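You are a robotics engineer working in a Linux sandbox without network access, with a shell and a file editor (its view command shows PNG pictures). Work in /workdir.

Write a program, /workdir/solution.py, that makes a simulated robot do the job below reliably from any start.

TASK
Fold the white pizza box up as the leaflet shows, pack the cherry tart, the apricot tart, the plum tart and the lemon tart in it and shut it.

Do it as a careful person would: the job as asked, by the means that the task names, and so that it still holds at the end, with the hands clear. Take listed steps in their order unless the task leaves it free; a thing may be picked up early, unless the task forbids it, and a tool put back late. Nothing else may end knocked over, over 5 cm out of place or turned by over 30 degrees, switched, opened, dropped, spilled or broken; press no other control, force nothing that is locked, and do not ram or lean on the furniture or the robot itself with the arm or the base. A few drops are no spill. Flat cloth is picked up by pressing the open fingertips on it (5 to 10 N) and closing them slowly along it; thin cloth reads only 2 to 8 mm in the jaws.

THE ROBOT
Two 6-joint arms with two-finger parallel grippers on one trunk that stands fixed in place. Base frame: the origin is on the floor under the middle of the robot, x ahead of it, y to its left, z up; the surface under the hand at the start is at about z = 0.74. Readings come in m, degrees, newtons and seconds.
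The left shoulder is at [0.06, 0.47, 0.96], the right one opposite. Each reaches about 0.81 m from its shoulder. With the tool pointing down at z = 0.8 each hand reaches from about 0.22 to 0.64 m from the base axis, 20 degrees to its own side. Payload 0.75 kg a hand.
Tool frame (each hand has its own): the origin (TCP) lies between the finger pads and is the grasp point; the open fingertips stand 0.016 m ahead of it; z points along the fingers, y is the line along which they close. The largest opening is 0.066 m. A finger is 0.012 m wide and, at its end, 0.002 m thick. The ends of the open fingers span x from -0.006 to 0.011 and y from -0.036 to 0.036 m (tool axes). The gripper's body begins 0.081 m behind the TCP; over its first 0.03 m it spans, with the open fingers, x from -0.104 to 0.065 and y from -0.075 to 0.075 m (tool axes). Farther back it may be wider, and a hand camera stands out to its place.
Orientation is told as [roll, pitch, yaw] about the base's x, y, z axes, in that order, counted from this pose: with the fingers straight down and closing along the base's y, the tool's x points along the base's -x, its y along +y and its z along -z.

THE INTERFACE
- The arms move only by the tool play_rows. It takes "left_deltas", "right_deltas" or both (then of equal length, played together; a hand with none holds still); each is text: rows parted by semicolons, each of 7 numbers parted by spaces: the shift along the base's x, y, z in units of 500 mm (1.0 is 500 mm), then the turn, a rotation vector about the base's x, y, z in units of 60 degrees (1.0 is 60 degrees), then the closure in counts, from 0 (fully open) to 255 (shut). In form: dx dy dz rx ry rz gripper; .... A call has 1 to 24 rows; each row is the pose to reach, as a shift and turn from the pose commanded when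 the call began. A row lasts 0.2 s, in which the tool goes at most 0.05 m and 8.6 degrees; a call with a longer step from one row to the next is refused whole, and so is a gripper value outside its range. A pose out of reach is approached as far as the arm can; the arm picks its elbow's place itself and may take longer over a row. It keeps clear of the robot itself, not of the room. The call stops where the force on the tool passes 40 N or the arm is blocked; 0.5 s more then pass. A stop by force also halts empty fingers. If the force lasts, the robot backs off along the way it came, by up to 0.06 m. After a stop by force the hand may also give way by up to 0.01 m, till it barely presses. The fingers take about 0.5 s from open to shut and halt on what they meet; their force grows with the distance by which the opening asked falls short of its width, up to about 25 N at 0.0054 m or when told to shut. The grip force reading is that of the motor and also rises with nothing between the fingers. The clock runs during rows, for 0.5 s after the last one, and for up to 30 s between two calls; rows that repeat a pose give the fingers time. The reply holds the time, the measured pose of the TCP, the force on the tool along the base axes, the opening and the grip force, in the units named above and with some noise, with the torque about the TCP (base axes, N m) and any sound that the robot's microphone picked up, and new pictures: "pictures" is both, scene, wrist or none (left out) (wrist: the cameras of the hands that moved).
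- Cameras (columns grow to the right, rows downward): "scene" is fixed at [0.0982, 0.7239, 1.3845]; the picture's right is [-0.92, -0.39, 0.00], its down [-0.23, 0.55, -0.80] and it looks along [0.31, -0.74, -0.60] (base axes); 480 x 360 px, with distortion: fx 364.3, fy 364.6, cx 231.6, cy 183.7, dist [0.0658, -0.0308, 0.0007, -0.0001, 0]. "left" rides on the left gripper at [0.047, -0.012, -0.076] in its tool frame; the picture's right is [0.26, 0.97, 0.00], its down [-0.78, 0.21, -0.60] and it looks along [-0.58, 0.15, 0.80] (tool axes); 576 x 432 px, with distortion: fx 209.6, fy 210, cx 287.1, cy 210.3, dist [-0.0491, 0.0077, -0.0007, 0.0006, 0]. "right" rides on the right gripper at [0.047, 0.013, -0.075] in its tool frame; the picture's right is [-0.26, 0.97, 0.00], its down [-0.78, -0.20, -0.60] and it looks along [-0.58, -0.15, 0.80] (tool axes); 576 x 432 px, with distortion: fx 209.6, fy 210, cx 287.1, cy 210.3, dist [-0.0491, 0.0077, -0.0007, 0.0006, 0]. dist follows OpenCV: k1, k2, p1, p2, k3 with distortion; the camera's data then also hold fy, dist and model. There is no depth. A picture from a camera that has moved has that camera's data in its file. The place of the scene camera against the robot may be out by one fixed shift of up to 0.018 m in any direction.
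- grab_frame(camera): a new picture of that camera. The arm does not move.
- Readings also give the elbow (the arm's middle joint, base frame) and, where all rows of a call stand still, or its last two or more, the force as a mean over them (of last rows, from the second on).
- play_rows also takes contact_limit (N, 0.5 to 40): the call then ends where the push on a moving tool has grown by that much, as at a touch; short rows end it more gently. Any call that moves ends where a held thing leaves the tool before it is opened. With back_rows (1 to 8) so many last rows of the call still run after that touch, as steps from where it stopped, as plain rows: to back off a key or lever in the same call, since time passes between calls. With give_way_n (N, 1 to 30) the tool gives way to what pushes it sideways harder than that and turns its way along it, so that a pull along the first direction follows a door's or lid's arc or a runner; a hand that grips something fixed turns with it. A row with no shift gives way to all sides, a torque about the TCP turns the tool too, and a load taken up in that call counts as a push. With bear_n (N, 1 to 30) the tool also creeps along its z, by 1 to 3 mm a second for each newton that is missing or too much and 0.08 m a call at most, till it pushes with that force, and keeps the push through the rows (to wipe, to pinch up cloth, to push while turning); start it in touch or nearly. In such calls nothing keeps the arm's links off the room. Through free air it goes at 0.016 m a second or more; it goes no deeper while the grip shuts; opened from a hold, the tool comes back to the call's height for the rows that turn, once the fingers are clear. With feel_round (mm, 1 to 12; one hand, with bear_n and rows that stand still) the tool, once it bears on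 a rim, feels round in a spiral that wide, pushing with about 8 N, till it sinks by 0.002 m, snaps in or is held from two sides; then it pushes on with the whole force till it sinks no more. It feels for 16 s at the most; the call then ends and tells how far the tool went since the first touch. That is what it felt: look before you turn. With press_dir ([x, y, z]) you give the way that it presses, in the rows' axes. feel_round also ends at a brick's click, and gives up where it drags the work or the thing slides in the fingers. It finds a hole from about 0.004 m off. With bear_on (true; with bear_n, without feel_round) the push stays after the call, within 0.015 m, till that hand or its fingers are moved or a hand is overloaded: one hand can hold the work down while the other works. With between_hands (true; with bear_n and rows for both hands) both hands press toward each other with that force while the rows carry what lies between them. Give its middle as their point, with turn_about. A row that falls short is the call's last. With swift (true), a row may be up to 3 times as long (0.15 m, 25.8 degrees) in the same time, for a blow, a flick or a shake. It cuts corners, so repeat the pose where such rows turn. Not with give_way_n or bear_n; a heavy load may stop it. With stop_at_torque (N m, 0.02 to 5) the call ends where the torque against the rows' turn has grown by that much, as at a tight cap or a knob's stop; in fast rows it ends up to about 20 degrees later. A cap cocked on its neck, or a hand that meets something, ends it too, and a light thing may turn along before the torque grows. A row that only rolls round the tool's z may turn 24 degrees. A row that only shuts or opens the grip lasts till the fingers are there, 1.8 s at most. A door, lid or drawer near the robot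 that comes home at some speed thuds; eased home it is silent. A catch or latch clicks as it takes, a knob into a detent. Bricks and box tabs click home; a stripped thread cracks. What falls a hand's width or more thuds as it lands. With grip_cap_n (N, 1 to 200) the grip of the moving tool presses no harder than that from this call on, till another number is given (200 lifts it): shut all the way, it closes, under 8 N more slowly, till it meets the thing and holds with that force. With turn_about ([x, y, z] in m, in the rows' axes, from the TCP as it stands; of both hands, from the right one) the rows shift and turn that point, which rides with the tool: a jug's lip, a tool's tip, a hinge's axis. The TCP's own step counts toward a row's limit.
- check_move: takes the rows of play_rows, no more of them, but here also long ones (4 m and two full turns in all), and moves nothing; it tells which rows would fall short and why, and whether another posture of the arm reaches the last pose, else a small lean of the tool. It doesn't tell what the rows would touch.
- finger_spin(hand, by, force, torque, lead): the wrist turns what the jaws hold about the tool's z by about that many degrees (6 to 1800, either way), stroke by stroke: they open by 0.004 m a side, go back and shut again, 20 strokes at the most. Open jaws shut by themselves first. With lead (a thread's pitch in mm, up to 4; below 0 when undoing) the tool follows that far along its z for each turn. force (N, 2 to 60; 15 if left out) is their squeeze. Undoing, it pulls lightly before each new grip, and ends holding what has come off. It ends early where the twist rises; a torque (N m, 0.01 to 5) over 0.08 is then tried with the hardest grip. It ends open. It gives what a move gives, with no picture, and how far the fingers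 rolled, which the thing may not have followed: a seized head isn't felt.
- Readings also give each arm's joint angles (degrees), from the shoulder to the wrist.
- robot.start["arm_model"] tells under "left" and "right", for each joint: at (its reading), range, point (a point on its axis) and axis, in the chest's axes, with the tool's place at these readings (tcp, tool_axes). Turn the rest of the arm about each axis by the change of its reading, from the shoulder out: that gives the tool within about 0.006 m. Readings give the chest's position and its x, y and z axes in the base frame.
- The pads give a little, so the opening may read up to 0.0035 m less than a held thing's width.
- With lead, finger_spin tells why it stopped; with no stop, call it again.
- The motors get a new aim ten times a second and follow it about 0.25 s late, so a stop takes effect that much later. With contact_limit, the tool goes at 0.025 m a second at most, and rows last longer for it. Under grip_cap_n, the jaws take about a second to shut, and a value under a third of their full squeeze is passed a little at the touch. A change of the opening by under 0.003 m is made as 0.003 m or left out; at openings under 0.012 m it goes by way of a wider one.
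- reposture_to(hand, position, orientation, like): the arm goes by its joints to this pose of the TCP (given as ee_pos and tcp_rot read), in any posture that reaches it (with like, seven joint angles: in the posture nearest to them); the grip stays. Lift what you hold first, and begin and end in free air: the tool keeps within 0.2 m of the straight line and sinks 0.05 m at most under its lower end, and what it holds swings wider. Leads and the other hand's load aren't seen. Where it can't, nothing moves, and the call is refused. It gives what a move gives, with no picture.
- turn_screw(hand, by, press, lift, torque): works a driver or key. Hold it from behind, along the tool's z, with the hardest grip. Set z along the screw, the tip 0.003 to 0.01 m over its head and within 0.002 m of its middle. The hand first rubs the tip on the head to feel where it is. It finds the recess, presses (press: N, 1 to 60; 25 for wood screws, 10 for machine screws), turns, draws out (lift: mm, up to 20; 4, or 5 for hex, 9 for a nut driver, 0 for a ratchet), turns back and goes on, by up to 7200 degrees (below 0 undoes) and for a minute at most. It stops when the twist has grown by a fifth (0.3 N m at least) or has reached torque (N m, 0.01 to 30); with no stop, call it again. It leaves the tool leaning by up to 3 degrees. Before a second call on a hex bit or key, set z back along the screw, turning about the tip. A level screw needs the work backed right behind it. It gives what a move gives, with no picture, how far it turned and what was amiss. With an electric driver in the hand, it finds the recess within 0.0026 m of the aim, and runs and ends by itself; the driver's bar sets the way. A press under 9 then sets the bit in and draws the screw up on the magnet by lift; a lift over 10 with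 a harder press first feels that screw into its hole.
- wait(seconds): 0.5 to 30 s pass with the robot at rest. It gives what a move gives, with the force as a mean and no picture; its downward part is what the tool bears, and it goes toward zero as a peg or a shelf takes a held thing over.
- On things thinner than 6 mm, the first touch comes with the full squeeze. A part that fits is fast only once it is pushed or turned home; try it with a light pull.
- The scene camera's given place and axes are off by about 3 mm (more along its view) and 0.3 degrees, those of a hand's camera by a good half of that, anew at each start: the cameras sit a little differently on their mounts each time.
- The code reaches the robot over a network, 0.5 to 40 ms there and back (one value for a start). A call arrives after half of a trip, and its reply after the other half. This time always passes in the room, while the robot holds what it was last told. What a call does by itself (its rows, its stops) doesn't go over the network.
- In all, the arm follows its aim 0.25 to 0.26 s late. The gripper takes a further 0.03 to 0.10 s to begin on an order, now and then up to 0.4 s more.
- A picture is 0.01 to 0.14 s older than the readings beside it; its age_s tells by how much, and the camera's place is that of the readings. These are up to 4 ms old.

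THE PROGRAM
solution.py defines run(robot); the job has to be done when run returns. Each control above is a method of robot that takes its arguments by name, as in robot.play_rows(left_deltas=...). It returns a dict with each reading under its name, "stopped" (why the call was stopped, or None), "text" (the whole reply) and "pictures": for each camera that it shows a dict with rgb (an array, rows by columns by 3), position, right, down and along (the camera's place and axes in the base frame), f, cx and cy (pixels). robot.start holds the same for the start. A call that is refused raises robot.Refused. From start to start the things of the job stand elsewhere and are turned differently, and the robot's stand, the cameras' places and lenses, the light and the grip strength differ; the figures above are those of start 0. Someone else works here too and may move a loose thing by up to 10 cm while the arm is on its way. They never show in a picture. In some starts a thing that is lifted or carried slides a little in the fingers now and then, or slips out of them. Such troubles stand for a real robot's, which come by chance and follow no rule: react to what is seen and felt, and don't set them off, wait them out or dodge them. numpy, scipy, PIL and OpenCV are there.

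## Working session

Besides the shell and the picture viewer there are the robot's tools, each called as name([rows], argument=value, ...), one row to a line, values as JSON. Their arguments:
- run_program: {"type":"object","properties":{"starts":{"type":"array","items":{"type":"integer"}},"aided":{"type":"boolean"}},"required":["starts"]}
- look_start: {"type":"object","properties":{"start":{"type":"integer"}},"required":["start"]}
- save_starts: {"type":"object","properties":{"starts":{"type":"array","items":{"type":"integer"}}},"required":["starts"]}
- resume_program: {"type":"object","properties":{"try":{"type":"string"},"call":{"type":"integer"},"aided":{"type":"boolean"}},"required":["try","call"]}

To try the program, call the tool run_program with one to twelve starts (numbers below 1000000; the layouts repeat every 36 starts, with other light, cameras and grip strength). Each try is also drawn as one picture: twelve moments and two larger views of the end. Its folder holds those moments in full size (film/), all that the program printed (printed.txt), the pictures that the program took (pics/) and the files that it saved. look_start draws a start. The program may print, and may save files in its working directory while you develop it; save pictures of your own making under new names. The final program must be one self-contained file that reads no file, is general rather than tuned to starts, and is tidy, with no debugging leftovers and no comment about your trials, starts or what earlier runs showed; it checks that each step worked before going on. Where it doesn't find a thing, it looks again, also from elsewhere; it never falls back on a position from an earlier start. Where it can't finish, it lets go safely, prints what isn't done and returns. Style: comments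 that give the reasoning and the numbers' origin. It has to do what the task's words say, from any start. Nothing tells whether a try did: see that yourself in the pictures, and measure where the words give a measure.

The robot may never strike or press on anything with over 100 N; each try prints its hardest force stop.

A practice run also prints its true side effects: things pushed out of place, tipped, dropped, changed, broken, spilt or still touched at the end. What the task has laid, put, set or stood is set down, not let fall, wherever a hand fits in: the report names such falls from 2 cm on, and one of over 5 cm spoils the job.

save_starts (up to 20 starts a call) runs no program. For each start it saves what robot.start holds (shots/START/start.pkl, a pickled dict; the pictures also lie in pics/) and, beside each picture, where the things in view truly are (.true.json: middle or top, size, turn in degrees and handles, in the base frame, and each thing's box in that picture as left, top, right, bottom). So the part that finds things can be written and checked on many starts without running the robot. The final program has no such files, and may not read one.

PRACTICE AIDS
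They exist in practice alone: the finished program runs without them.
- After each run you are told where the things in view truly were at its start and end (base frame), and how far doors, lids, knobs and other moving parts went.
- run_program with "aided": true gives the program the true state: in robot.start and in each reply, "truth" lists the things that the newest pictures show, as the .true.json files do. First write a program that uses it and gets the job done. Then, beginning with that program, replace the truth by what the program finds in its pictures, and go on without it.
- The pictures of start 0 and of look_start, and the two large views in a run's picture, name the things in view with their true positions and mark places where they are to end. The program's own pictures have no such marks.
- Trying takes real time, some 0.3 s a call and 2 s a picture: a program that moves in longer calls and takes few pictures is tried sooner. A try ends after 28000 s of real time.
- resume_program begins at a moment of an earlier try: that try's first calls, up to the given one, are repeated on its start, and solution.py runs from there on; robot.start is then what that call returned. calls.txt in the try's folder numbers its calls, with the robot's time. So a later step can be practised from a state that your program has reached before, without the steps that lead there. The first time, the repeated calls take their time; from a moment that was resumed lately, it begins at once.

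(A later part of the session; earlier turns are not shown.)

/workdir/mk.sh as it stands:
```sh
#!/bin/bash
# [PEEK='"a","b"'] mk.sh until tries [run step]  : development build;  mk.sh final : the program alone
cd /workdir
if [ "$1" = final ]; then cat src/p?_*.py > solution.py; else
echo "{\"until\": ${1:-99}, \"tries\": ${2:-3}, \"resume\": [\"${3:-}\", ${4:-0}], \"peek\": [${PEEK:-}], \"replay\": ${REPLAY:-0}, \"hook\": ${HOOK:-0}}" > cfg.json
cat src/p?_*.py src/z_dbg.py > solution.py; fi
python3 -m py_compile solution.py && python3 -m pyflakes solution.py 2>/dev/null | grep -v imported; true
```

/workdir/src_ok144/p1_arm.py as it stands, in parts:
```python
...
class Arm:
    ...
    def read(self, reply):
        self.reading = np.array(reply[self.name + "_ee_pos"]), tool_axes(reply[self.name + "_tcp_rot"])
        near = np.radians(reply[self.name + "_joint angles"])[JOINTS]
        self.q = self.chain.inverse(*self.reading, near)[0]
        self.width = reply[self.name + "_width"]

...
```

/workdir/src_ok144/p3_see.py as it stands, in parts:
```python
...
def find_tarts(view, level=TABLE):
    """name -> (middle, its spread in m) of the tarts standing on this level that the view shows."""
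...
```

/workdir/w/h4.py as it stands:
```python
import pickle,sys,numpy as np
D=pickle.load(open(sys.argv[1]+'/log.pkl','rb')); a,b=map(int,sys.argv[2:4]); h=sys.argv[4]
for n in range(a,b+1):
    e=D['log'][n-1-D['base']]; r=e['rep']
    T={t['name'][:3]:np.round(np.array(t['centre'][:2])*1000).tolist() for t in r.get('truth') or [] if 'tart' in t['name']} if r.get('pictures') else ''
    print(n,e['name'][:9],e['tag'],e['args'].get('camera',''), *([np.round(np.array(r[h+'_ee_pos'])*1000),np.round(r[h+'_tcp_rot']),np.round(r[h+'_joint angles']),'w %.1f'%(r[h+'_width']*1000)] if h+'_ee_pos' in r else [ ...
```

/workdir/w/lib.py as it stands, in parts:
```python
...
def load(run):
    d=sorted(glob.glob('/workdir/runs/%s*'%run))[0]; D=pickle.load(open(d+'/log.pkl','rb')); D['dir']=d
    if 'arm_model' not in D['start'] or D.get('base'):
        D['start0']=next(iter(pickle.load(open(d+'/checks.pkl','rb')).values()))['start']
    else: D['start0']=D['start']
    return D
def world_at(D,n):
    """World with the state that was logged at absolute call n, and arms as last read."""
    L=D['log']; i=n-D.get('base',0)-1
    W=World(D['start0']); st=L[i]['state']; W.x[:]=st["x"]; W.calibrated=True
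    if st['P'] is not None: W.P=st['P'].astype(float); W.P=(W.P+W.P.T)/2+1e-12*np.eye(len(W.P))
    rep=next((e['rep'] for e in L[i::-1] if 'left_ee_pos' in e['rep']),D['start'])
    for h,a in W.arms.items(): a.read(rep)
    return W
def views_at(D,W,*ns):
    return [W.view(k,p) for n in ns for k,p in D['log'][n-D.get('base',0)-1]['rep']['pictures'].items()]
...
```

```bash
cd /workdir && cat runs/146_start145/printed.txt | head -30; cat runs/146_start145/out.txt 2>/dev/null | head -60; cat w/sum.sh; python3 w/h4.py 146_start145 0 103 right | cut -c1-220 | awk 'NR%2==0' | head -60
```

```text
== STEP 0 finding the blank and learning how the arms stand call 0 t0 real 0 level 0.0 0.0 
3   calibrate/find_blank slr q0.99 box 450 29 -11.7 err 3.4 -4.0 0.3 play 0.03
3   calibrate/find_blank slr q0.38 box 494 205 164.4 err 46.8 172.5 176.4 play 0.08
3   calibrate/find_blank slr q0.99 box 452 29 -11.7 err 5.1 -3.9 0.3 play 0.03
3   calibrate/find_blank slr q0.33 box 502 203 164.9 err 54.5 169.6 176.9 play 0.11
3   calibrate/find_blank slr q0.99 box 451 30 -11.7 err 4.3 -2.7 0.3 play 0.03
3   calibrate/find_blank slr q0.39 box 495 210 164.4 err 47.5 176.5 176.4 play 0.09
3   calibrate/find_blank slr q0.99 box 450 30 -11.7 err 2.6 -2.8 0.3 play 0.03
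3   calibrate/find_blank slr q0.37 box 491 204 164.5 err 44.0 171.5 176.5 play 0.08
3   calibrate/find_blank slr q0.99 box 449 29 -11.7 err 1.7 -4.1 0.3 play 0.03
3   calibrate/find_blank slr q0.38 box 491 206 164.5 err 43.8 172.9 176.5 play 0.08
3   calibrate/find_blank slr q0.99 box 449 28 -11.7 err 2.4 -5.3 0.3 play 0.03
3   calibrate/find_blank slr q0.38 box 494 200 164.5 err 46.9 167.0 176.5 play 0.07
3   calibrate/find_blank slr q0.99 box 451 28 -11.7 err 4.1 -5.2 0.3 play 0.04
3   calibrate/find_blank slr q0.30 box 494 202 164.6 err 47.3 169.4 176.6 play 0.06
10   calibrate/observe slr q0.99 box 452 31 -11.7 err 4.6 -1.9 0.3 play 0.07
13   calibrate/observe lr q1.00 box 453 31 -11.6 err 6.2 -1.7 0.4 play 0.08
   tips left True [ 0.5 -0.2 -0.1] -> [ 2.6 -0.4 -2.3]
   tips right True [ 0.4  0.4 -0.5] -> [ 3.5  0.4 -4. ]
== STEP 1 placing the blank call 13 t20 real 26 level 0.0 0.0 edge 0.302
82   drag/observe lr q1.00 box 449 31 -11.8 err 2.5 -2.3 0.2 play 0.07
91   centre/drag slr q0.95 box 431 -103 -7.7 err 1.1 -3.6 0.3 play 0.10
91   centre/drag slr q0.95 box 431 -101 -7.7 err 1.4 -1.8 0.3 play 0.09
91   centre/drag slr q0.95 box 432 -99 -7.6 err 1.8 0.0 0.4 play 0.08
91   centre/drag slr q0.95 box 432 -97 -7.6 err 2.1 1.8 0.4 play 0.07
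91   centre/drag slr q0.95 box 432 -95 -7.6 err 2.4 3.6 0.4 play 0.06
91   centre/drag slr q0.27 box 436 -53 -7.8 err 5.8 45.9 0.2 play 0.13
91   centre/drag slr q0.26 box 439 -42 -8.3 err 8.9 56.8 -0.3 play 0.09
91   centre/drag slr q0.20 box 449 9 -9.6 err 18.9 108.3 -1.6 play 0.11
91   centre/drag slr q0.20 box 449 12 -9.5 err 19.2 110.9 -1.5 play 0.10
91   centre/drag slr q0.20 box 450 14 -9.5 err 19.6 113.4 -1.5 play 0.12
96   drag/observe lr q1.00 box 431 -100 -7.6 err 1.4 -1.4 0.4 play 0.09
103   centre/drag slr q0.95 box 428 -111 -6.7 err 1.6 -1.9 0.3 play 0.10
103   centre/drag slr q0.95 box 428 -110 -6.7 err 1.8 -1.1 0.3 play 0.10
103   centre/drag slr q0.95 box 428 -109 -6.7 err 2.0 -0.4 0.3 play 0.09
== STEP 2 raising the sides call 103 t139 real 134 level 0.0 0.0 
#!/bin/bash
# sum.sh RUN : troubles and ends of all tries of a run
cd /workdir; for d in runs/$1*; do echo "## $d"; grep -E "While|DONE|GAVE|Error|STOPPED|REFUSED" $d/out.txt | grep -v "left the tool\|While.*force on the tool" | sed "s/stopped in row//; s/the force on the tool passed its limit at/F/; s/(the readings.*//; s/'side-'.*//" | cut -c1-140 | uniq -c | head -${2:-12}; doneTraceback (most recent call last):
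  File "/workdir/w/h4.py", line 2, in <module>
    D=pickle.load(open(sys.argv[1]+'/log.pkl','rb')); a,b=map(int,sys.argv[2:4]); h=sys.argv[4]
                  ~~~~^^^^^^^^^^^^^^^^^^^^^^^^^^^^^
FileNotFoundError: [Errno 2] No such file or directory: '146_start145/log.pkl'
```

```bash
cd /workdir && python3 w/h4.py runs/146_start145 14 80 right | cut -c1-200 | head -70
```

```text
14 play_rows rise/dbg_move  [425. -80. 825.] [  1. -15.  45.] [47. 36.  0. 84.  1. 45.  1.] w 66.1 
15 reposture fly/reposture  [425. -80. 825.] [  1. -15.  45.] [47. 36.  0. 84.  1. 45.  1.] w 66.1 
16 play_rows look_down/dbg_move  [425. -80. 825.] [  1. -15.  45.] [47. 36.  0. 84.  1. 45.  1.] w 66.1 
17 grab_fram clear_space/find_tart left {'che': [525.0, 469.0], 'apr': [427.0, -367.0], 'plu': [663.0, 479.0], 'lem': [674.0, -166.0]}
18 grab_fram clear_space/find_tart scene {'che': [525.0, 469.0], 'plu': [663.0, 479.0], 'lem': [674.0, -166.0]}
19 play_rows rise/dbg_move  [424. -79. 996.] [  1. -15.  46.] [47. 26.  0. 67.  1. 72.  1.] w 66.1 
20 reposture fly/reposture  [ 432. -418.  997.] [ 1. -4.  7.] [  8.   2.   0. 100.   1.  74.   0.] w 66.1 
21 play_rows look_down/dbg_move  [ 432. -418.  997.] [ 1. -4.  7.] [  8.   2.   0. 100.   1.  74.   0.] w 66.1 
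22 grab_fram clear_space/find_tart right {'che': [525.0, 469.0], 'apr': [427.0, -367.0], 'plu': [663.0, 479.0], 'lem': [674.0, -166.0]}
23 grab_fram clear_space/find_tart scene {'che': [525.0, 469.0], 'apr': [427.0, -367.0], 'plu': [663.0, 479.0], 'lem': [674.0, -166.0]}
24 reposture fly/reposture  [ 432. -418.  997.] [ 1. -4.  7.] [  8.   2.   0. 100.   1.  74.   0.] w 66.1 
25 play_rows look_down/dbg_move  [ 432. -418.  997.] [ 1. -4.  7.] [  8.   2.   0. 100.   1.  74.   0.] w 66.1 
26 grab_fram clear_space/find_tart left {'che': [525.0, 469.0], 'apr': [427.0, -367.0], 'plu': [663.0, 479.0], 'lem': [674.0, -166.0]}
27 grab_fram clear_space/find_tart scene {'che': [525.0, 469.0], 'apr': [427.0, -367.0], 'plu': [663.0, 479.0], 'lem': [674.0, -166.0]}
28 reposture fly/reposture  [ 432. -418.  995.] [ 1. -4.  7.] [  8.   2.   0. 100.   1.  74.   0.] w 66.1 
29 play_rows look_down/dbg_move  [ 432. -418.  994.] [ 1. -3.  7.] [  8.   2.   0. 100.   1.  74.   0.] w 66.1 
30 grab_fram clear_space/find_tart right {'che': [525.0, 469.0], 'apr': [427.0, -367.0], 'plu': [663.0, 479.0], 'lem': [674.0, -166.0]}
31 grab_fram clear_space/find_tart scene {'che': [525.0, 469.0], 'apr': [427.0, -367.0], 'plu': [663.0, 479.0], 'lem': [674.0, -166.0]}
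32 reposture fly/reposture  [ 432. -418.  994.] [ 1. -3.  7.] [  8.   2.   0. 100.   1.  74.   0.] w 66.1 
33 play_rows look_down/dbg_move  [ 432. -418.  994.] [ 1. -3.  7.] [  8.   2.   0. 100.   1.  74.   0.] w 66.1 
34 grab_fram clear_space/find_tart left {'che': [525.0, 469.0], 'apr': [427.0, -367.0], 'plu': [663.0, 479.0], 'lem': [674.0, -166.0]}
35 grab_fram clear_space/find_tart scene {'che': [525.0, 469.0], 'apr': [427.0, -367.0], 'plu': [663.0, 479.0], 'lem': [674.0, -166.0]}
36 reposture fly/reposture  [ 367. -417.  993.] [ 1. 16.  9.] [  9.   3.   0. 101.   1.  92.   1.] w 66.1 
37 play_rows look_down/dbg_move  [ 366. -417.  992.] [ 1. 16.  9.] [  9.   3.   0. 101.   1.  92.   1.] w 66.1 
38 grab_fram clear_space/find_tart right {'che': [525.0, 469.0], 'apr': [427.0, -367.0], 'plu': [663.0, 479.0], 'lem': [674.0, -166.0]}
39 grab_fram clear_space/find_tart scene {'che': [525.0, 469.0], 'apr': [427.0, -367.0], 'plu': [663.0, 479.0], 'lem': [674.0, -166.0]}
40 reposture fly/reposture  [ 366. -417.  992.] [ 1. 16.  9.] [  9.   3.   0. 101.   1.  92.   1.] w 66.1 
41 play_rows look_down/dbg_move  [ 366. -417.  993.] [ 1. 16.  9.] [  9.   3.   0. 101.   1.  92.   1.] w 66.1 
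42 grab_fram clear_space/find_tart left {'che': [525.0, 469.0], 'apr': [427.0, -367.0], 'plu': [663.0, 479.0], 'lem': [674.0, -166.0]}
43 grab_fram clear_space/find_tart scene {'che': [525.0, 469.0], 'apr': [427.0, -367.0], 'plu': [663.0, 479.0], 'lem': [674.0, -166.0]}
44 reposture fly/reposture  [ 430. -258.  994.] [ 1. -3. 28.] [29. 12.  0. 88.  1. 78.  1.] w 66.1 
45 play_rows look_down/dbg_move  [ 430. -257.  995.] [ 1. -3. 28.] [30. 12.  0. 87.  1. 78.  1.] w 66.1 
46 grab_fram clear_space/find_tart right {'che': [525.0, 469.0], 'apr': [427.0, -367.0], 'plu': [663.0, 479.0], 'lem': [674.0, -166.0]}
47 grab_fram clear_space/find_tart scene {'che': [525.0, 469.0], 'apr': [427.0, -367.0], 'plu': [663.0, 479.0], 'lem': [674.0, -166.0]}
48 reposture fly/reposture  [ 395. -375.  890.] [  1. -15.  14.] [ 15.  -1.   0. 127.   1.  39.   0.] w 66.1 
49 play_rows pick/dbg_move  [ 401. -374.  859.] [  1. -14.  14.] [ 15.   4.   0. 128.   1.  34.   0.] w 66.1 
50 grab_fram set_aside/pick right {'che': [525.0, 469.0], 'apr': [427.0, -367.0], 'plu': [663.0, 479.0], 'lem': [674.0, -166.0]}
51 play_rows pick/dbg_move  [ 413. -372.  818.] [  1. -15.  14.] [ 15.  12.   0. 127.   1.  26.   0.] w 66.1 
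52 grab_fram set_aside/pick right {'che': [525.0, 469.0], 'apr': [427.0, -367.0], 'plu': [663.0, 479.0], 'lem': [674.0, -166.0]}
53 play_rows pick/dbg_move  [ 418. -372.  796.] [  1. -14.  13.] [ 15.  16.   0. 127.   1.  22.   1.] w 66.1 
54 grab_fram set_aside/pick right {'che': [525.0, 469.0], 'apr': [427.0, -367.0], 'plu': [663.0, 479.0], 'lem': [674.0, -166.0]}
55 play_rows pick/dbg_move  [ 429. -370.  762.] [  0. -14.  13.] [ 15.  24.   0. 124.   0.  17.   2.] w 66.1 
56 play_rows pick/dbg_move  [ 429. -369.  762.] [  1. -14.  14.] [ 15.  24.   0. 124.   1.  17.   0.] w 47.6 
57 play_rows pick/dbg_move  [ 430. -369.  792.] [  1. -15.  14.] [ 15.  19.   0. 124.   1.  22.   1.] w 47.6 
58 play_rows set_aside/dbg_move  [ 511. -380.  792.] [  1. -14.  10.] [ 11.  28.   0. 106.   1.  31.   1.] w 47.6 
59 play_rows put/dbg_move  [ 511. -380.  786.] [  1. -14.  10.] [ 11.  29.   0. 106.   1.  30.   1.] w 47.6 
60 play_rows put/dbg_move  [ 508. -380.  761.] [  1. -14.  10.] [ 11.  32.   0. 106.   0.  27.   1.] w 47.6 
61 play_rows put/dbg_move  [ 512. -379.  824.] [  1. -15.  10.] [ 11.  24.   0. 105.   1.  36.   1.] w 65.5 
62 play_rows rise/dbg_move  [ 514. -379.  866.] [  1. -15.  10.] [ 11.  20.   0. 103.   0.  42.   1.] w 65.5 
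63 reposture fly/reposture  [ 608. -199.  872.] [  1. -32.  25.] [26. 38.  0. 76.  1. 35.  0.] w 65.5 
64 play_rows pick/dbg_move  [ 622. -192.  847.] [  1. -32.  24.] [26. 43.  0. 71.  0. 34.  1.] w 65.5 
65 grab_fram set_aside/pick right {'che': [525.0, 469.0], 'plu': [663.0, 479.0], 'lem': [674.0, -166.0]}
66 play_rows pick/dbg_move  [ 646. -183.  809.] [  1. -31.  24.] [26. 52.  0. 62.  1. 35.  0.] w 65.5 
67 grab_fram set_aside/pick right {'che': [525.0, 469.0], 'plu': [663.0, 479.0], 'lem': [674.0, -166.0]}
68 play_rows pick/dbg_move  [ 657. -179.  793.] [  1. -32.  24.] [26. 56.  0. 56.  1. 36.  1.] w 65.5 
69 grab_fram set_aside/pick right {'che': [525.0, 469.0], 'plu': [663.0, 479.0], 'lem': [674.0, -166.0]}
70 play_rows pick/dbg_move  [ 673. -169.  762.] [  2. -31.  24.] [26. 65.  0. 45.  1. 39.  0.] w 65.5 
71 play_rows pick/dbg_move  [ 675. -170.  763.] [  2. -32.  24.] [26. 65.  0. 45.  1. 38.  1.] w 48.4 
72 play_rows pick/dbg_move  [ 674. -170.  789.] [  2. -31.  24.] [26. 62.  0. 45.  1. 42.  1.] w 48.4 
73 play_rows set_aside/dbg_move  [ 588. -419.  791.] [  1. -32.   4.] [  5.  34.   0. 102.   2.  13.  -0.] w 48.4 
74 play_rows put/dbg_move  [ 588. -420.  786.] [  1. -32.   3.] [  5.  35.   0. 102.   2.  12.  -0.] w 48.4 
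75 play_rows put/dbg_move  [ 588. -420.  760.] [  1. -31.   4.] [  5.  38.   0. 101.   0.   9.   1.] w 48.4 
76 play_rows put/dbg_move  [ 590. -420.  823.] [  1. -32.   4.] [  5.  30.   0. 102.   1.  17.   0.] w 66.1 
77 reposture fly/reposture  [ 590. -420.  823.] [  1. -32.   4.] [  5.  30.   0. 102.   1.  17.   0.] w 66.1 
78 play_rows rise/dbg_move  [ 591. -420.  866.] [  1. -32.   4.] [  5.  25.   0. 100.   0.  22.   1.] w 66.1 
79 reposture fly/reposture  [425. -81. 864.] [  1. -10.  45.] [47. 35.  0. 76.  1. 59.  1.] w 66.1 
80 play_rows drag/dbg_move  [425. -81. 815.] [ 1. -9. 45.] [47. 39.  0. 79.  1. 52.  1.] w 44.9 
```

```bash
cd /workdir && cat src/p3_see.py | sed -n '/^FILLINGS\|^def find_tarts\|^TART_RADIUS/,$p' | head -150; ls runs/146_start145/pics | head -50; cat w/lib.py
```

```text
TART_RADIUS, TART_TOP = 28 * MM, 21 * MM
# In the order of packing: hue of each filling (degrees, the table taken as grey), the log of its
# red against that of its crust, and its saturation; and by how much these vary.
FILLINGS = {"cherry": (2, -0.37, 0.8), "apricot": (28, 0.06, 0.87), "plum": (-8, -0.85, 0.48), "lemon": (47, 0.08, 0.8)}
FILLING_SPREAD = np.array([10, 0.2, 0.1])


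def ring(inner, outer):
    radius = np.hypot(*np.mgrid[-15:16, -15:16]) * CELL
    weights = np.clip(np.minimum(radius - inner, outer - radius) / CELL + 0.5, 0, 1)
    return (weights / weights.sum()).astype(np.float32)


def colour_of(filling, crust, table):
    """The figures of FILLINGS from these pixels. The glaze shines, so only the least blue quarter counts."""
    plain = filling[np.argsort(filling[:, 2])[:len(filling) // 4 + 1]].mean(0)
    red, green, blue = tint = plain / table
    return np.array([np.degrees(np.arctan2(np.sqrt(3) * (green - blue), 2 * red - green - blue)),
                     np.log((plain[0] + 8) / (np.median(crust[:, 0]) + 8)), np.ptp(tint) / tint.max()])


def find_tarts(view, level=TABLE):
    """name -> (middle, its spread in m) of the tarts standing on this level that the view shows."""
    seen, warmth, rgb = view.plan(level + TART_TOP, view.warmth, view.rgb)
    if not seen.any():
        return {}
    crust = np.clip((warmth - np.median(warmth[seen]) - 0.05) / 0.1, 0, 1)
    kernels = ring(21 * MM, TART_RADIUS), ring(TART_RADIUS + MM, 36 * MM), ring(6 * MM, 15 * MM)
    shares = [np.maximum(cv2.filter2D(seen.astype(np.float32), -1, k), 1e-3) for k in kernels]
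    rim, around = (cv2.filter2D(crust * seen, -1, kernels[k]) / shares[k] for k in (0, 1))
    score = (rim - around) * (np.minimum.reduce(shares) > 0.55)
    peaks = (score > 0.5) & (score == cv2.dilate(score, np.ones((15, 15), np.uint8)))
    guesses, found = [], {}
    for i, j in np.argwhere(peaks[2:-2, 2:-2]) + 2:
        near = slice(i - 2, i + 3), slice(j - 2, j + 3)
        weights = np.maximum(score[near] - 0.7 * score[i, j], 0)
        middle = np.einsum("ij,ijk->k", weights, PLAN[near]) / weights.sum()
        # an error of aim grows with the distance and with the slant of the view
        slanted = np.sum((np.r_[middle, level] - view.eye) ** 2) / (view.eye[2] - level)
        spread = MM + (0.02 if view.arm else 0.006) * slanted / shares[0][i, j] ** 2
        if spread < 16 * MM:
            radius = np.linalg.norm(PLAN - PLAN[i, j], axis=2) / MM
            colour = colour_of(*(rgb[seen & (radius > a) & (radius < b)] for a, b in ((5, 19), (21, 27))), np.median(rgb[seen], 0))
            guesses += [(np.linalg.norm((colour - usual) / FILLING_SPREAD), name, middle, spread) for name, usual in FILLINGS.items()]
    for unlike, name, middle, spread in sorted(guesses, key=lambda guess: guess[0]):
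        if unlike < 6 and name not in found and all(middle is not other for other, _ in found.values()):
            found[name] = middle, spread
    return found
000_left.json
000_left.png
000_right.json
000_right.png
000_scene.json
000_scene.png
001_scene.json
001_scene.png
002_left.json
002_left.png
003_right.json
003_right.png
009_scene.json
009_scene.png
010_left.json
010_left.png
011_right.json
011_right.png
013_left.json
013_left.png
014_right.json
014_right.png
019_left.json
019_left.png
020_scene.json
020_scene.png
024_right.json
024_right.png
026_scene.json
026_scene.png
029_left.json
029_left.png
030_scene.json
030_scene.png
033_right.json
033_right.png
034_scene.json
034_scene.png
037_left.json
037_left.png
038_scene.json
038_scene.png
041_right.json
041_right.png
042_scene.json
042_scene.png
045_left.json
045_left.png
046_scene.json
046_scene.png
import glob,pickle,json,time,sys
src=''.join(open(f).read() for f in sorted(glob.glob('/workdir/src/p[1-6]_*.py')))
exec(compile(src,'parts','exec'))
np.set_printoptions(precision=2, suppress=True, linewidth=200)
def shot(s):
    S=pickle.load(open(f'/workdir/shots/{s}/start.pkl','rb')); T={}
    for f in glob.glob(f'/workdir/shots/{s}/pics/*.true.json'):
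        for t in json.load(open(f))['things']: T[t['name']]=t
    return S,T
def load(run):
    d=sorted(glob.glob('/workdir/runs/%s*'%run))[0]; D=pickle.load(open(d+'/log.pkl','rb')); D['dir']=d
    if 'arm_model' not in D['start'] or D.get('base'):
        D['start0']=next(iter(pickle.load(open(d+'/checks.pkl','rb')).values()))['start']
    else: D['start0']=D['start']
    return D
def world_at(D,n):
    """World with the state that was logged at absolute call n, and arms as last read."""
    L=D['log']; i=n-D.get('base',0)-1
    W=World(D['start0']); st=L[i]['state']; W.x[:]=st["x"]; W.calibrated=True
    if st['P'] is not None: W.P=st['P'].astype(float); W.P=(W.P+W.P.T)/2+1e-12*np.eye(len(W.P))
    rep=next((e['rep'] for e in L[i::-1] if 'left_ee_pos' in e['rep']),D['start'])
    for h,a in W.arms.items(): a.read(rep)
    return W
def views_at(D,W,*ns):
    return [W.view(k,p) for n in ns for k,p in D['log'][n-D.get('base',0)-1]['rep']['pictures'].items()]
def draw(W,v,sc=2,frames=None):
    im=(255*(np.clip(v.rgb,0,255)/255)**0.75).astype(np.uint8)[:,:,::-1]; im=cv2.resize(im,None,fx=sc,fy=sc,interpolation=cv2.INTER_CUBIC)
    m=W.marks_in(v,frames or W.frames(),np.ones(len(MARK_PANEL),bool))
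    for p,c,b,s in zip(m['pixels'],m['clear'],m['band'],m['sure']):
        cv2.circle(im,tuple(np.round((p+0.5)*sc-0.5).astype(int)),1,(0,255,0) if c else (0,128,255) if b else (255,0,255) if s else (255,128,0),-1)
    return im
```

```bash
cd /workdir && python3 - <<'E'
import cv2,numpy as np
d='runs/146_start145/pics/'
import glob
fs=sorted(glob.glob(d+'0[2-5]*_right.png')); print(fs)
ims=[cv2.imread(f) for f in fs[:4]]
cv2.imwrite('w/t1.png',np.vstack([np.hstack(ims[:2]),np.hstack(ims[2:4])]))
exec(open('w/lib.py').read())
D=load('146_start145')
for n in (22,30,38,46):
    W=world_at(D,n); v=views_at(D,W,n)[0]; print(n,{k:(m.round(3),round(s*1000,1)) for k,(m,s) in find_tarts(v).items()})
for n in (17,18,23,26,27):
    W=world_at(D,n); v=views_at(D,W,n)[0]; print(n,{k:(m.round(3),round(s*1000,1)) for k,(m,s) in find_tarts(v).items()})
E
```

```text
['runs/146_start145/pics/024_right.png', 'runs/146_start145/pics/033_right.png', 'runs/146_start145/pics/041_right.png', 'runs/146_start145/pics/049_right.png', 'runs/146_start145/pics/053_right.png', 'runs/146_start145/pics/055_right.png', 'runs/146_start145/pics/058_right.png']
22 {'apricot': (array([ 0.43, -0.37]), np.float64(7.9))}
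30 {'apricot': (array([ 0.43, -0.37]), np.float64(7.9))}
38 {'apricot': (array([ 0.43, -0.37]), np.float64(8.4))}
46 {'lemon': (array([ 0.67, -0.17]), np.float64(13.5)), 'apricot': (array([ 0.43, -0.37]), np.float64(8.3))}
17 {'cherry': (array([0.53, 0.46]), np.float64(9.1)), 'plum': (array([0.66, 0.47]), np.float64(12.8))}
18 {'cherry': (array([0.53, 0.47]), np.float64(12.7)), 'plum': (array([0.66, 0.48]), np.float64(13.0))}
23 {'cherry': (array([0.53, 0.47]), np.float64(12.7)), 'plum': (array([0.66, 0.48]), np.float64(13.0))}
26 {'cherry': (array([0.53, 0.46]), np.float64(9.0)), 'plum': (array([0.66, 0.47]), np.float64(12.7))}
27 {'cherry': (array([0.52, 0.47]), np.float64(12.7)), 'plum': (array([0.66, 0.48]), np.float64(13.0))}
```

```bash
cd /workdir && python3 w/h4.py runs/145_start145 60 100 right | cut -c1-170; cat src/z_dbg.py
```

```text
60 play_rows put/dbg_move  [ 508. -380.  760.] [  1. -14.  10.] [ 11.  33.   0. 106.   1.  27.   1.] w 47.8 
61 play_rows put/dbg_move  [ 511. -379.  824.] [  1. -15.  10.] [ 11.  24.   0. 105.   1.  36.   1.] w 65.8 
62 play_rows rise/dbg_move  [ 511. -378.  866.] [  1. -15.  10.] [ 11.  20.   0. 103.   1.  42.   0.] w 65.8 
63 reposture fly/reposture  [ 608. -200.  871.] [  2. -32.  24.] [26. 38.  0. 76.  1. 35.  0.] w 65.8 
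64 play_rows pick/dbg_move  [ 622. -192.  846.] [  2. -32.  24.] [26. 43.  0. 71.  1. 34.  0.] w 65.8 
65 grab_fram clear_space/pick right {'che': [525.0, 469.0], 'plu': [663.0, 479.0], 'lem': [674.0, -166.0]}
66 play_rows pick/dbg_move  [ 645. -185.  809.] [  1. -31.  24.] [26. 52.  0. 62.  1. 35.  1.] w 65.8 
67 grab_fram clear_space/pick right {'che': [525.0, 469.0], 'plu': [663.0, 479.0], 'lem': [664.0, -94.0]}
68 reposture fly/reposture  [ 646. -184.  810.] [  1. -32.  24.] [26. 52.  0. 62.  1. 35.  1.] w 65.8 
69 play_rows look_down/dbg_move  [ 646. -184.  810.] [  1. -32.  24.] [26. 52.  0. 62.  1. 35.  1.] w 65.8 
70 grab_fram pick/find_tart left {'che': [525.0, 469.0], 'plu': [663.0, 479.0], 'lem': [661.0, -77.0]}
71 grab_fram pick/find_tart scene {'che': [525.0, 469.0], 'apr': [507.0, -378.0], 'plu': [663.0, 479.0], 'lem': [661.0, -77.0]}
72 play_rows rise/dbg_move  [ 627. -192.  996.] [  1. -32.  25.] [26. 37.  0. 53.  1. 58.  1.] w 65.8 
73 reposture fly/reposture  [ 432. -417.  998.] [ 1. -4.  7.] [  8.   2.   0. 100.   1.  74.   0.] w 65.8 
74 play_rows look_down/dbg_move  [ 432. -417.  998.] [ 1. -4.  7.] [  8.   2.   0. 100.   1.  74.   0.] w 65.8 
75 grab_fram pick/find_tart right {'che': [525.0, 469.0], 'apr': [507.0, -378.0], 'plu': [663.0, 479.0], 'lem': [661.0, -77.0]}
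76 grab_fram pick/find_tart scene {'che': [525.0, 469.0], 'apr': [507.0, -378.0], 'plu': [663.0, 479.0], 'lem': [661.0, -77.0]}
77 reposture fly/reposture  [ 432. -417.  997.] [ 1. -4.  7.] [  8.   2.   0. 100.   1.  74.   0.] w 65.8 
78 play_rows look_down/dbg_move  [ 432. -417.  997.] [ 1. -4.  7.] [  8.   2.   0. 100.   1.  74.   0.] w 65.8 
79 grab_fram pick/find_tart left {'che': [525.0, 469.0], 'apr': [507.0, -378.0], 'plu': [663.0, 479.0], 'lem': [661.0, -77.0]}
80 grab_fram pick/find_tart scene {'che': [525.0, 469.0], 'apr': [507.0, -378.0], 'plu': [663.0, 479.0], 'lem': [661.0, -77.0]}
81 reposture fly/reposture  [ 367. -417.  993.] [ 1. 16.  9.] [  9.   3.   0. 101.   1.  92.   0.] w 65.8 
82 play_rows look_down/dbg_move  [ 367. -417.  993.] [ 1. 16.  9.] [  9.   3.   0. 101.   1.  92.   0.] w 65.8 
83 grab_fram pick/find_tart right {'che': [525.0, 469.0], 'apr': [507.0, -378.0], 'plu': [663.0, 479.0], 'lem': [661.0, -77.0]}
84 grab_fram pick/find_tart scene {'che': [525.0, 469.0], 'apr': [507.0, -378.0], 'plu': [663.0, 479.0], 'lem': [661.0, -77.0]}
85 reposture fly/reposture  [ 367. -417.  993.] [ 1. 16.  9.] [  9.   3.   0. 101.   1.  92.   0.] w 65.8 
86 play_rows look_down/dbg_move  [ 367. -417.  993.] [ 1. 16.  9.] [  9.   3.   0. 101.   1.  92.   0.] w 65.8 
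87 grab_fram pick/find_tart left {'che': [525.0, 469.0], 'apr': [507.0, -378.0], 'plu': [663.0, 479.0], 'lem': [661.0, -77.0]}
88 grab_fram pick/find_tart scene {'che': [525.0, 469.0], 'apr': [507.0, -378.0], 'plu': [663.0, 479.0], 'lem': [661.0, -77.0]}
89 reposture fly/reposture  [ 431. -258.  994.] [ 1. -3. 29.] [29. 12.  0. 87.  1. 78.  0.] w 65.8 
90 play_rows look_down/dbg_move  [ 431. -257.  995.] [ 1. -3. 29.] [29. 12.  0. 87.  1. 78.  0.] w 65.8 
91 grab_fram pick/find_tart right {'che': [525.0, 469.0], 'apr': [507.0, -378.0], 'plu': [663.0, 479.0], 'lem': [661.0, -77.0]}
92 grab_fram pick/find_tart scene {'che': [525.0, 469.0], 'apr': [507.0, -378.0], 'plu': [663.0, 479.0], 'lem': [661.0, -77.0]}
93 play_rows withdraw/dbg_move  [ 431. -257.  995.] [ 1. -3. 29.] [29. 12.  0. 87.  1. 78.  0.] w 65.8 
94 play_rows withdraw/dbg_move  [ 430. -257.  999.] [ 1. -3. 29.] [29. 12.  0. 87.  1. 78.  0.] w 65.8 
95 reposture fly/reposture  [ 384. -170.  958.] [  1. -15.  41.] [42.  9.  0. 99.  1. 57.  0.] w 65.8 
96 play_rows look_down/dbg_move  [ 384. -170.  957.] [  1. -15.  41.] [ 42.   9.   0. 100.   1.  56.   0.] w 65.8 
97 reposture fly/reposture  [ 384. -170.  957.] [  1. -15.  41.] [ 42.   9.   0. 100.   1.  56.   0.] w 65.8 
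98 play_rows look_down/dbg_move  [ 384. -170.  957.] [  1. -15.  41.] [ 42.   9.   0. 100.   1.  56.   0.] w 65.8 
99 grab_fram <module>/find_box_again scene {'che': [525.0, 469.0], 'apr': [507.0, -378.0], 'plu': [663.0, 479.0], 'lem': [661.0, -77.0]}
100 grab_fram <module>/find_box_again left {'che': [525.0, 469.0], 'apr': [507.0, -378.0], 'plu': [663.0, 479.0], 'lem': [661.0, -77.0]}


# ======== development only ========
import sys, pickle, time, traceback, os, glob, json, copy
np.set_printoptions(precision=1, suppress=True, linewidth=220)
CFG = json.load(open('/workdir/cfg.json'))
TRUE = {'front': 'front wall', 'top': 'wall top', 'inner': 'inner wall', 'back': 'back wall', 'lid': 'lid', 'flap': 'lid flap'}
def true_name(n, sense):
    if n in TRUE: return 'white pizza box ' + TRUE[n]
    lr = 'right' if (n[-1] == '+') == (sense > 0) else 'left'
    return 'white pizza box %s %s' % (lr, n[:-1].replace('wing', 'lid wing'))
def short(n): return n.replace('front ear', 'fe').replace('back ear', 'be')
class Proxy:
    def __init__(s, robot):
        s._r = robot; s.start = robot.start; s.Refused = robot.Refused; s.log = []; s.truth = {}; s.job = None; s.base = 0; s.pics = 0; s.replay = []
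        s.time = robot.start.get('time', 0); s.last = robot.start; s.seen(robot.start)
    def seen(s, rep):
        s.fresh = set()
        for t in rep.get('truth') or []:
            s.truth[t['name']] = t; s.fresh.add(t['name'])
    def n(s): return s.base + len(s.log)
    def __getattr__(s, name):
        def call(**kw):
            where = [f.name for f in traceback.extract_stack()[:-1] if f.name not in ('move', 'play', 'call', 'arrive', 'guide', 'views', '<listcomp>', 'prepared', 'attempt', 'run', '<lambda>', 'dbg_observe')][-2:]
            try:
                if s.replay:
                    old = s.replay.pop(0)
                    if old['name'] != name or old['args'] != kw: print(s.n() + 1, 'REPLAY DIFFERS', name, old['name'])
                    if 'refused' in old: raise s.Refused(old['refused'])
                    rep = old['rep']
                else: rep = getattr(s._r, name)(**kw)
            except Exception as e:
                s.log.append({'name': name, 'args': kw, 'rep': {}, 'refused': str(e), 'tag': where[-1]}); print('REFUSED', name, str(e)[:300]); raise
            s.log.append({'name': name, 'args': kw, 'rep': rep, 'tag': '/'.join(where)})
            W = s.job.world
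            s.log[-1]['state'] = dict(x=W.x.copy(), P=W.P.astype(np.float32) if rep.get('pictures') else None, level={h: s.job.hands[h].level for h in HANDS}, goal={h: a.goal.copy() for h, a in W.arms.items()})
            if rep.get('pictures'): s.seen(rep); s.pics += 1
            if 'left_ee_pos' in rep: s.last = rep
            if rep.get('stopped'): print(s.n(), 'STOPPED', where, rep['stopped'][:110])
            for line in rep.get('text', '').split('\n'):
                if 'heard' in line.lower() or 'reach' in line: print(s.n(), 'TEXT', where, line[:200])
            if name == 'play_rows' and where[-1] in CFG.get('peek', []):
                cam = 'right' if 'right_deltas' in kw else 'left'
                pic = s._r.grab_frame(camera='right' if where[-1] == 'tuck_flap' else cam); s.log.append({'name': 'grab_frame', 'args': {}, 'rep': pic, 'tag': 'peek', 'state': s.log[-1]['state']}); s.seen(pic)
                print(s.n() - 1, 'peek', where[-1], 'w%.1f f%.1f' % (rep[cam + '_width'] / MM, rep[cam + '_finger_force']), ' '.join('%s=%.0f' % (short(n), a) for n, a in true_angles(s).items() if true_name(n, W.sense) in s.fresh and a > 3 and not (W.locked and n in LOCKED_FOLDS)), np.array(s.truth.get('white pizza box wall top', {}).get('centre', [0, 0]))[:2] / MM)
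            return rep
        return call
def true_angles(P):
    return {n: P.truth[true_name(n, P.job.world.sense)]['now'] for n in NAMES[1:] if true_name(n, P.job.world.sense) in P.truth}
def state_text(P, before):
    W = P.job.world; b = P.truth.get('white pizza box'); A = true_angles(P); txt = 'box %.0f %.0f %.1f' % (*W.x[PLACE][:2] / MM, W.x[YAW] / DEG)
    if b: txt += ' err %.1f %.1f %.1f' % (*(W.x[PLACE][:2] - b['centre'][:2]) / MM, (W.x[YAW] / DEG - b['yaw'] + 180) % 360 - 180)
    for k, n in enumerate(NAMES[1:], 1):
        if before[k] > 3.5 or n in A and abs(A[n] - W.angle(n)) > 4:
            txt += ' %s=%.1f~%.0f' % (short(n), W.angle(n), W.doubt(n)) + ('(%s%.1f)' % ('' if true_name(n, W.sense) in P.fresh else '?', A[n]) if n in A else '')
    return txt
_fit = World.fit
def dbg_fit(self, views):
    before = np.sqrt(np.diag(self.P)[FOLDS]) / DEG; q = _fit(self, views); P = PROXY
    print(P.n(), ' ', P.log[-1]['tag'] if P.log else '', ''.join(v.arm.name[0] if v.arm else 's' for v in views), 'q%.2f' % q, state_text(P, before), 'play %.2f' % max(np.abs(a.errors[PLAY]).max() / DEG for a in self.arms.values()))
    return q
World.fit = dbg_fit
_sight = World.sight_fingertips
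def dbg_sight(self, view):
    e = view.arm.errors[EYE_SHIFT].copy(); ok = _sight(self, view); print('   tips', view.arm.name, ok, e / MM, '->', view.arm.errors[EYE_SHIFT] / MM); return ok
World.sight_fingertips = dbg_sight
class Over(BaseException): pass
_move = Rig.move
def dbg_move(self, *a, **k):
    if CFG.get('hook') and PROXY.n() >= CFG['hook']:
        CFG['hook'] = 0; exec(open('/workdir/w/exp.py').read(), {**globals(), 'job': self}); raise Over
    return _move(self, *a, **k)
Rig.move = dbg_move
def run(robot):
    global PROXY
    sys.stdout = open('out.txt', 'w', buffering=1); t0 = time.time()
    P = PROXY = Proxy(robot); checks = {}; first = 0
    if 'arm_model' not in robot.start or robot.start.get('time', 0) > 0:
        run_dir, first = CFG['resume']
        c = pickle.load(open(sorted(glob.glob('/workdir/runs/%s*' % run_dir))[0] + '/checks.pkl', 'rb'))[first]
        P.start = c['start']; job = Job(P); P.base = c['call']; P.truth = {**c['truth'], **P.truth}
        job.world.x[:], job.world.P = c['x'], c['P']
        for k in ('tarts', 'clicks', 'packed'): setattr(job, k, c[k])
        for h, hand in job.hands.items():
            hand.level, hand.bias = c['hands'][h][:2]; hand.pin = c['hands'][h][2] if len(c['hands'][h]) > 2 else round(-c['arms'][h]['push'][2])
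            for k, v in c['arms'][h].items(): setattr(hand.arm, k, v)
        start = c['start']; job.edge = c.get('edge', 0.0); job.sides_raised = first > 3; job.world.calibrated = True
        job.world.locked = bool(job.clicks and first > 6)
        if CFG.get('replay'):
            D = pickle.load(open(sorted(glob.glob('/workdir/runs/%s*' % run_dir))[0] + '/log.pkl', 'rb')); P.replay = D['log'][c['call'] - D['base']:CFG['replay'] - D['base']]
    else:
        job = Job(P); start = {k: v for k, v in robot.start.items() if k != 'pictures'}
    P.job = job
    try:
        for k, (what, step) in enumerate(job.steps()):
            if k < first: continue
            checks[k] = copy.deepcopy(dict(call=P.n(), start=start, x=job.world.x, P=job.world.P, tarts=job.tarts, clicks=job.clicks, packed=job.packed, edge=job.edge, truth=P.truth,
                hands={h: (v.level, v.bias, v.pin) for h, v in job.hands.items()}, arms={h: {f: getattr(a, f) for f in ('goal', 'sent', 'way', 'trim', 'opening', 'push', 'q', 'reading', 'width')} for h, a in job.world.arms.items()}))
            print('== STEP', k, what, 'call', P.n(), 't%.0f' % P.last.get('time', 0), 'real %.0f' % (time.time() - t0), 'level %.1f %.1f' % tuple(h.level for h in job.hands.values()), 'edge %.3f' % job.edge if k == 1 else '')
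            if k >= CFG['until']: break
            if not job.attempt(what, step, CFG['tries']): print('GAVE UP'); break
        else:
            print('DONE', P.n(), 'pics', P.pics, 'real %.0f' % (time.time() - t0), {short(n): round(a) for n, a in true_angles(P).items()}); job.finish()
    except Over: pass
    except Exception: print(traceback.format_exc())
    finally:
        pickle.dump({'start': robot.start, 'log': P.log, 'base': P.base}, open('log.pkl', 'wb')); pickle.dump(checks, open('checks.pkl', 'wb'))
```

```bash
cd /workdir && REPLAY=67 ./mk.sh 2 10 145_start145 1; grep -n "" runs/145_start145/calls.txt | sed -n 66,70p
```

```text
66:66 74.9 s play_rows
67:67 74.9 s grab_frame
68:68 76.2 s reposture_to
69:69 77.3 s play_rows
70:70 77.4 s grab_frame
```

resume_program(try="145_start145", call=67, aided=true)

```text
start 145: the program ran to its end; ended at 203 s after 90 calls; force stops 0; side effects: none; picture: runs/147_start145/film.png
truly, at the start (base frame, m): white pizza box middle [0.447, 0.033, 0.741], turned -12.0 degrees; cherry tart middle [0.525, 0.469, 0.751], turned 136.0 degrees; white pizza box inside top [0.447, 0.035, 0.743], turned -12.0 degrees; apricot tart middle [0.427, -0.367, 0.751], turned -85.0 degrees; plum tart middle [0.663, 0.479, 0.751], turned 150.0 degrees; lemon tart middle [0.674, -0.166, 0.751], turned -100.0 degrees; white pizza box left back ear middle [0.359, 0.175, 0.741], turned to 0.0 degrees (shut 90.0, open 0.0); white pizza box left lid wing middle [0.393, 0.29, 0.741], turned to 0.0 degrees (shut 90.0, open 0.0); white pizza box back wall middle [0.472, 0.152, 0.741], turned to -0.0 degrees (shut 90.0, open 0.0); white pizza box lid middle [0.496, 0.265, 0.741], turned to 0.0 degrees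 (shut 90.0, open 0.0); white pizza box left side middle [0.334, 0.057, 0.741], turned to 0.0 degrees (shut 90.0, open 0.0); white pizza box left front ear middle [0.309, -0.062, 0.741], turned to -0.0 degrees (shut 90.0, open 0.0); white pizza box lid flap middle [0.519, 0.373, 0.741], turned to 0.0 degrees (shut 90.0, open 0.0); white pizza box front wall middle [0.422, -0.085, 0.741], turned to -0.0 degrees (shut 90.0, open 0.0); white pizza box wall top middle [0.416, -0.111, 0.741], turned to -0.0 degrees (shut 90.0, open 0.0); white pizza box inner wall middle [0.411, -0.138, 0.741], turned to 0.0 degrees (shut 90.0, open 0.0)
truly, at the end (base frame, m): white pizza box middle [0.427, -0.114, 0.742], turned -7.0 degrees; cherry tart middle [0.525, 0.469, 0.751], turned 136.0 degrees; white pizza box inside top [0.427, -0.112, 0.743], turned -7.0 degrees; apricot tart middle [0.507, -0.378, 0.751], turned -89.0 degrees; plum tart middle [0.663, 0.479, 0.751], turned 150.0 degrees; lemon tart middle [0.587, -0.417, 0.751], turned -136.0 degrees; white pizza box front wall middle [0.412, -0.234, 0.741], turned to 0.0 degrees (shut 90.0, open 0.0); white pizza box wall top middle [0.408, -0.261, 0.742], turned to 0.7 degrees (shut 90.0, open 0.0); white pizza box lid middle [0.457, 0.121, 0.741], turned to 0.0 degrees (shut 90.0, open 0.0); white pizza box inner wall middle [0.405, -0.287, 0.742], turned to -0.0 degrees (shut 90.0, open 0.0); white pizza box back wall middle [0.442, 0.006, 0.742], turned to -0.0 degrees (shut 90.0, open 0.0); white pizza box left lid wing middle [0.352, 0.137, 0.742], turned to 0.2 degrees (shut 90.0, open 0.0); white pizza box left front ear middle [0.297, -0.221, 0.742], turned to 0.0 degrees (shut 90.0, open 0.0); white pizza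 box right lid wing middle [0.562, 0.11, 0.742], turned to 0.5 degrees (shut 90.0, open 0.0); white pizza box right front ear middle [0.526, -0.25, 0.742], turned to 0.1 degrees (shut 90.0, open 0.0); white pizza box lid flap middle [0.471, 0.231, 0.742], turned to 0.1 degrees (shut 90.0, open 0.0)
truly, parts that move: white pizza box left back ear turns from 90 (shut) to 0 (open) degrees: 0 at the start, 0 to 0 on the way, 0 at the end; white pizza box left lid wing turns from 90 (shut) to 0 (open) degrees: 0 at the start, 0 to 0.2 on the way, 0.2 at the end; white pizza box back wall turns from 90 (shut) to 0 (open) degrees: -0 at the start, -0.1 to -0 on the way, -0 at the end; white pizza box lid turns from 90 (shut) to 0 (open) degrees: 0 at the start, 0 to 0.1 on the way, 0 at the end; white pizza box left side turns from 90 (shut) to 0 (open) degrees: 0 at the start, 0 to 0 on the way, 0 at the end; white pizza box left front ear turns from 90 (shut) to 0 (open) degrees: -0 at the start, -0 to -0 on the way, 0 at the end; white pizza box lid flap turns from 90 (shut) to 0 (open) degrees: 0 at the start, 0 to 0.1 on the way, 0.1 at the end; white pizza box front wall turns from 90 (shut) to 0 (open) degrees: -0 at the start, -0.1 to -0 on the way, 0 at the end
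```

```bash
cd /workdir && grep -v "^[0-9]*   " runs/147_start145/out.txt | head; python3 w/h4.py runs/147_start145 100 145 right | cut -c1-170
```

```text
== STEP 1 placing the blank call 13 t75 real 0 level 0.0 0.0 edge 0.302
While placing the blank: the lemon tart has been moved.
== STEP 2 raising the sides call 157 t203 real 101 level 0.0 0.0 
100 grab_fram <module>/find_box_again left {'che': [525.0, 469.0], 'apr': [507.0, -378.0], 'plu': [663.0, 479.0], 'lem': [661.0, -77.0]}
101 grab_fram <module>/find_box_again right {'che': [525.0, 469.0], 'apr': [507.0, -378.0], 'plu': [663.0, 479.0], 'lem': [661.0, -77.0]}
102 reposture fly/reposture  [ 578. -132.  882.] [  2. -44.  31.] [33. 34.  0. 85.  1. 16.  0.] w 65.8 
103 play_rows pick/dbg_move  [ 596. -121.  862.] [  2. -44.  31.] [33. 40.  0. 79.  1. 16.  0.] w 65.8 
104 grab_fram set_aside/pick right {'che': [525.0, 469.0], 'apr': [507.0, -378.0], 'plu': [663.0, 479.0], 'lem': [661.0, -77.0]}
105 play_rows pick/dbg_move  [ 625. -106.  833.] [  2. -45.  31.] [33. 49.  0. 68.  1. 18.  1.] w 65.8 
106 grab_fram set_aside/pick right {'che': [525.0, 469.0], 'apr': [507.0, -378.0], 'plu': [663.0, 479.0], 'lem': [661.0, -77.0]}
107 play_rows pick/dbg_move  [637. -98. 816.] [  2. -44.  31.] [33. 54.  0. 62.  1. 20.  0.] w 65.8 
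108 grab_fram set_aside/pick right {'che': [525.0, 469.0], 'apr': [507.0, -378.0], 'plu': [663.0, 479.0], 'lem': [661.0, -77.0]}
109 play_rows pick/dbg_move  [660. -84. 760.] [  2. -45.  31.] [33. 67.  0. 48.  0. 21.  1.] w 65.8 
110 play_rows pick/dbg_move  [659. -83. 760.] [  2. -45.  30.] [33. 67.  0. 48.  1. 21.  0.] w 49.6 
111 play_rows pick/dbg_move  [660. -84. 788.] [  2. -45.  31.] [33. 63.  0. 49.  0. 23.  1.] w 49.6 
112 play_rows set_aside/dbg_move  [ 658. -212.  789.] [  2. -45.  21.] [23. 50.  0. 76.  2.  9. -0.] w 49.6 
113 play_rows put/dbg_move  [ 657. -213.  783.] [  2. -44.  21.] [23. 50.  0. 76.  1.  9.  0.] w 49.6 
114 play_rows put/dbg_move  [ 656. -212.  758.] [  1. -44.  21.] [23. 54.  0. 76. -1.  6.  2.] w 49.3 
115 play_rows put/dbg_move  [ 657. -212.  820.] [  2. -45.  21.] [23. 46.  0. 77.  0. 12.  1.] w 66.1 
116 play_rows rise/dbg_move  [ 656. -212.  862.] [  2. -45.  21.] [23. 42.  0. 76.  0. 17.  2.] w 66.1 
117 reposture fly/reposture  [ 596. -237.  873.] [  1. -32.  22.] [23. 33.  0. 85.  1. 31.  1.] w 66.1 
118 play_rows pick/dbg_move  [ 609. -231.  845.] [  1. -32.  22.] [23. 38.  0. 81.  1. 30.  0.] w 66.1 
119 grab_fram set_aside/pick right {'che': [525.0, 469.0], 'apr': [507.0, -378.0], 'plu': [663.0, 479.0], 'lem': [658.0, -206.0]}
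120 play_rows pick/dbg_move  [ 629. -223.  809.] [  1. -32.  22.] [23. 45.  0. 74.  1. 29.  1.] w 66.1 
121 grab_fram set_aside/pick right {'che': [525.0, 469.0], 'apr': [507.0, -378.0], 'plu': [663.0, 479.0], 'lem': [658.0, -206.0]}
122 play_rows pick/dbg_move  [ 639. -218.  792.] [  1. -32.  22.] [23. 49.  0. 70.  1. 29.  1.] w 66.1 
123 grab_fram set_aside/pick right {'che': [525.0, 469.0], 'apr': [507.0, -378.0], 'plu': [663.0, 479.0], 'lem': [658.0, -206.0]}
124 play_rows pick/dbg_move  [ 657. -210.  761.] [  1. -31.  22.] [23. 57.  0. 62.  0. 30.  1.] w 66.1 
125 play_rows pick/dbg_move  [ 658. -209.  762.] [  1. -32.  22.] [23. 57.  0. 62.  1. 30.  0.] w 47.6 
126 play_rows pick/dbg_move  [ 658. -210.  790.] [  1. -32.  22.] [23. 54.  0. 62.  1. 33.  1.] w 48.1 
127 play_rows set_aside/dbg_move  [ 588. -420.  790.] [  1. -32.   4.] [  5.  34.   0. 102.   2.  13.  -0.] w 48.1 
128 play_rows put/dbg_move  [ 589. -422.  786.] [  1. -32.   4.] [  5.  35.   0. 102.  -1.  12.   2.] w 48.1 
129 play_rows put/dbg_move  [ 586. -421.  760.] [  1. -31.   4.] [  5.  38.   0. 102.   0.   9.   1.] w 47.8 
130 play_rows put/dbg_move  [ 588. -420.  821.] [  1. -32.   4.] [  5.  30.   0. 102.   1.  17.   0.] w 65.8 
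131 reposture fly/reposture  [ 588. -420.  821.] [  1. -32.   4.] [  5.  30.   0. 102.   1.  17.   0.] w 65.8 
132 play_rows rise/dbg_move  [ 587. -420.  863.] [  1. -32.   3.] [  5.  25.   0. 100.   1.  23.   1.] w 65.8 
133 reposture fly/reposture  [423. -78. 864.] [ 1. -4. 46.] [47. 39.  0. 68.  1. 69.  1.] w 65.8 
134 play_rows drag/dbg_move  [424. -79. 814.] [ 1. -3. 46.] [47. 43.  0. 71.  1. 62.  1.] w 43.8 
135 grab_fram drag/observe left {'che': [525.0, 469.0], 'apr': [507.0, -378.0], 'plu': [663.0, 479.0], 'lem': [587.0, -417.0]}
136 grab_fram drag/observe right {'che': [525.0, 469.0], 'apr': [507.0, -378.0], 'plu': [663.0, 479.0], 'lem': [587.0, -417.0]}
137 play_rows drag/dbg_move  [424. -80. 770.] [ 1. -3. 46.] [47. 48.  0. 72.  1. 57.  1.] w 5.8 
138 play_rows drag/dbg_move  [423. -82. 759.] [ 1. -3. 46.] [47. 49.  0. 72.  1. 56.  1.] w 0.0 
139 play_rows drag/dbg_move  [ 418. -134.  759.] [ 0. -3. 48.] [43. 42.  0. 86.  1. 50. -5.] w 0.0 
140 play_rows drag/dbg_move  [ 414. -185.  759.] [ 0. -3. 50.] [ 38.  37.   0.  96.   1.  44. -12.] w 0.0 
141 play_rows drag/dbg_move  [ 412. -230.  759.] [ 0. -3. 51.] [ 34.  33.   0. 104.   2.  40. -19.] w 0.0 
142 play_rows drag/dbg_move  [ 410. -228.  859.] [ 1. -3. 52.] [ 34.  21.   0. 102.   2.  55. -19.] w 0.0 
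143 grab_fram centre/drag scene {'che': [525.0, 469.0], 'apr': [507.0, -378.0], 'plu': [663.0, 479.0], 'lem': [587.0, -417.0]}
144 grab_fram centre/drag left {'che': [525.0, 469.0], 'apr': [507.0, -378.0], 'plu': [663.0, 479.0], 'lem': [587.0, -417.0]}
145 grab_fram centre/drag right {'che': [525.0, 469.0], 'apr': [507.0, -378.0], 'plu': [663.0, 479.0], 'lem': [587.0, -417.0]}
```

```bash
cd /workdir && ./mk.sh 99 10 && rm -rf src_ok147 && cp -r src src_ok147
```

```text
(no output)
```

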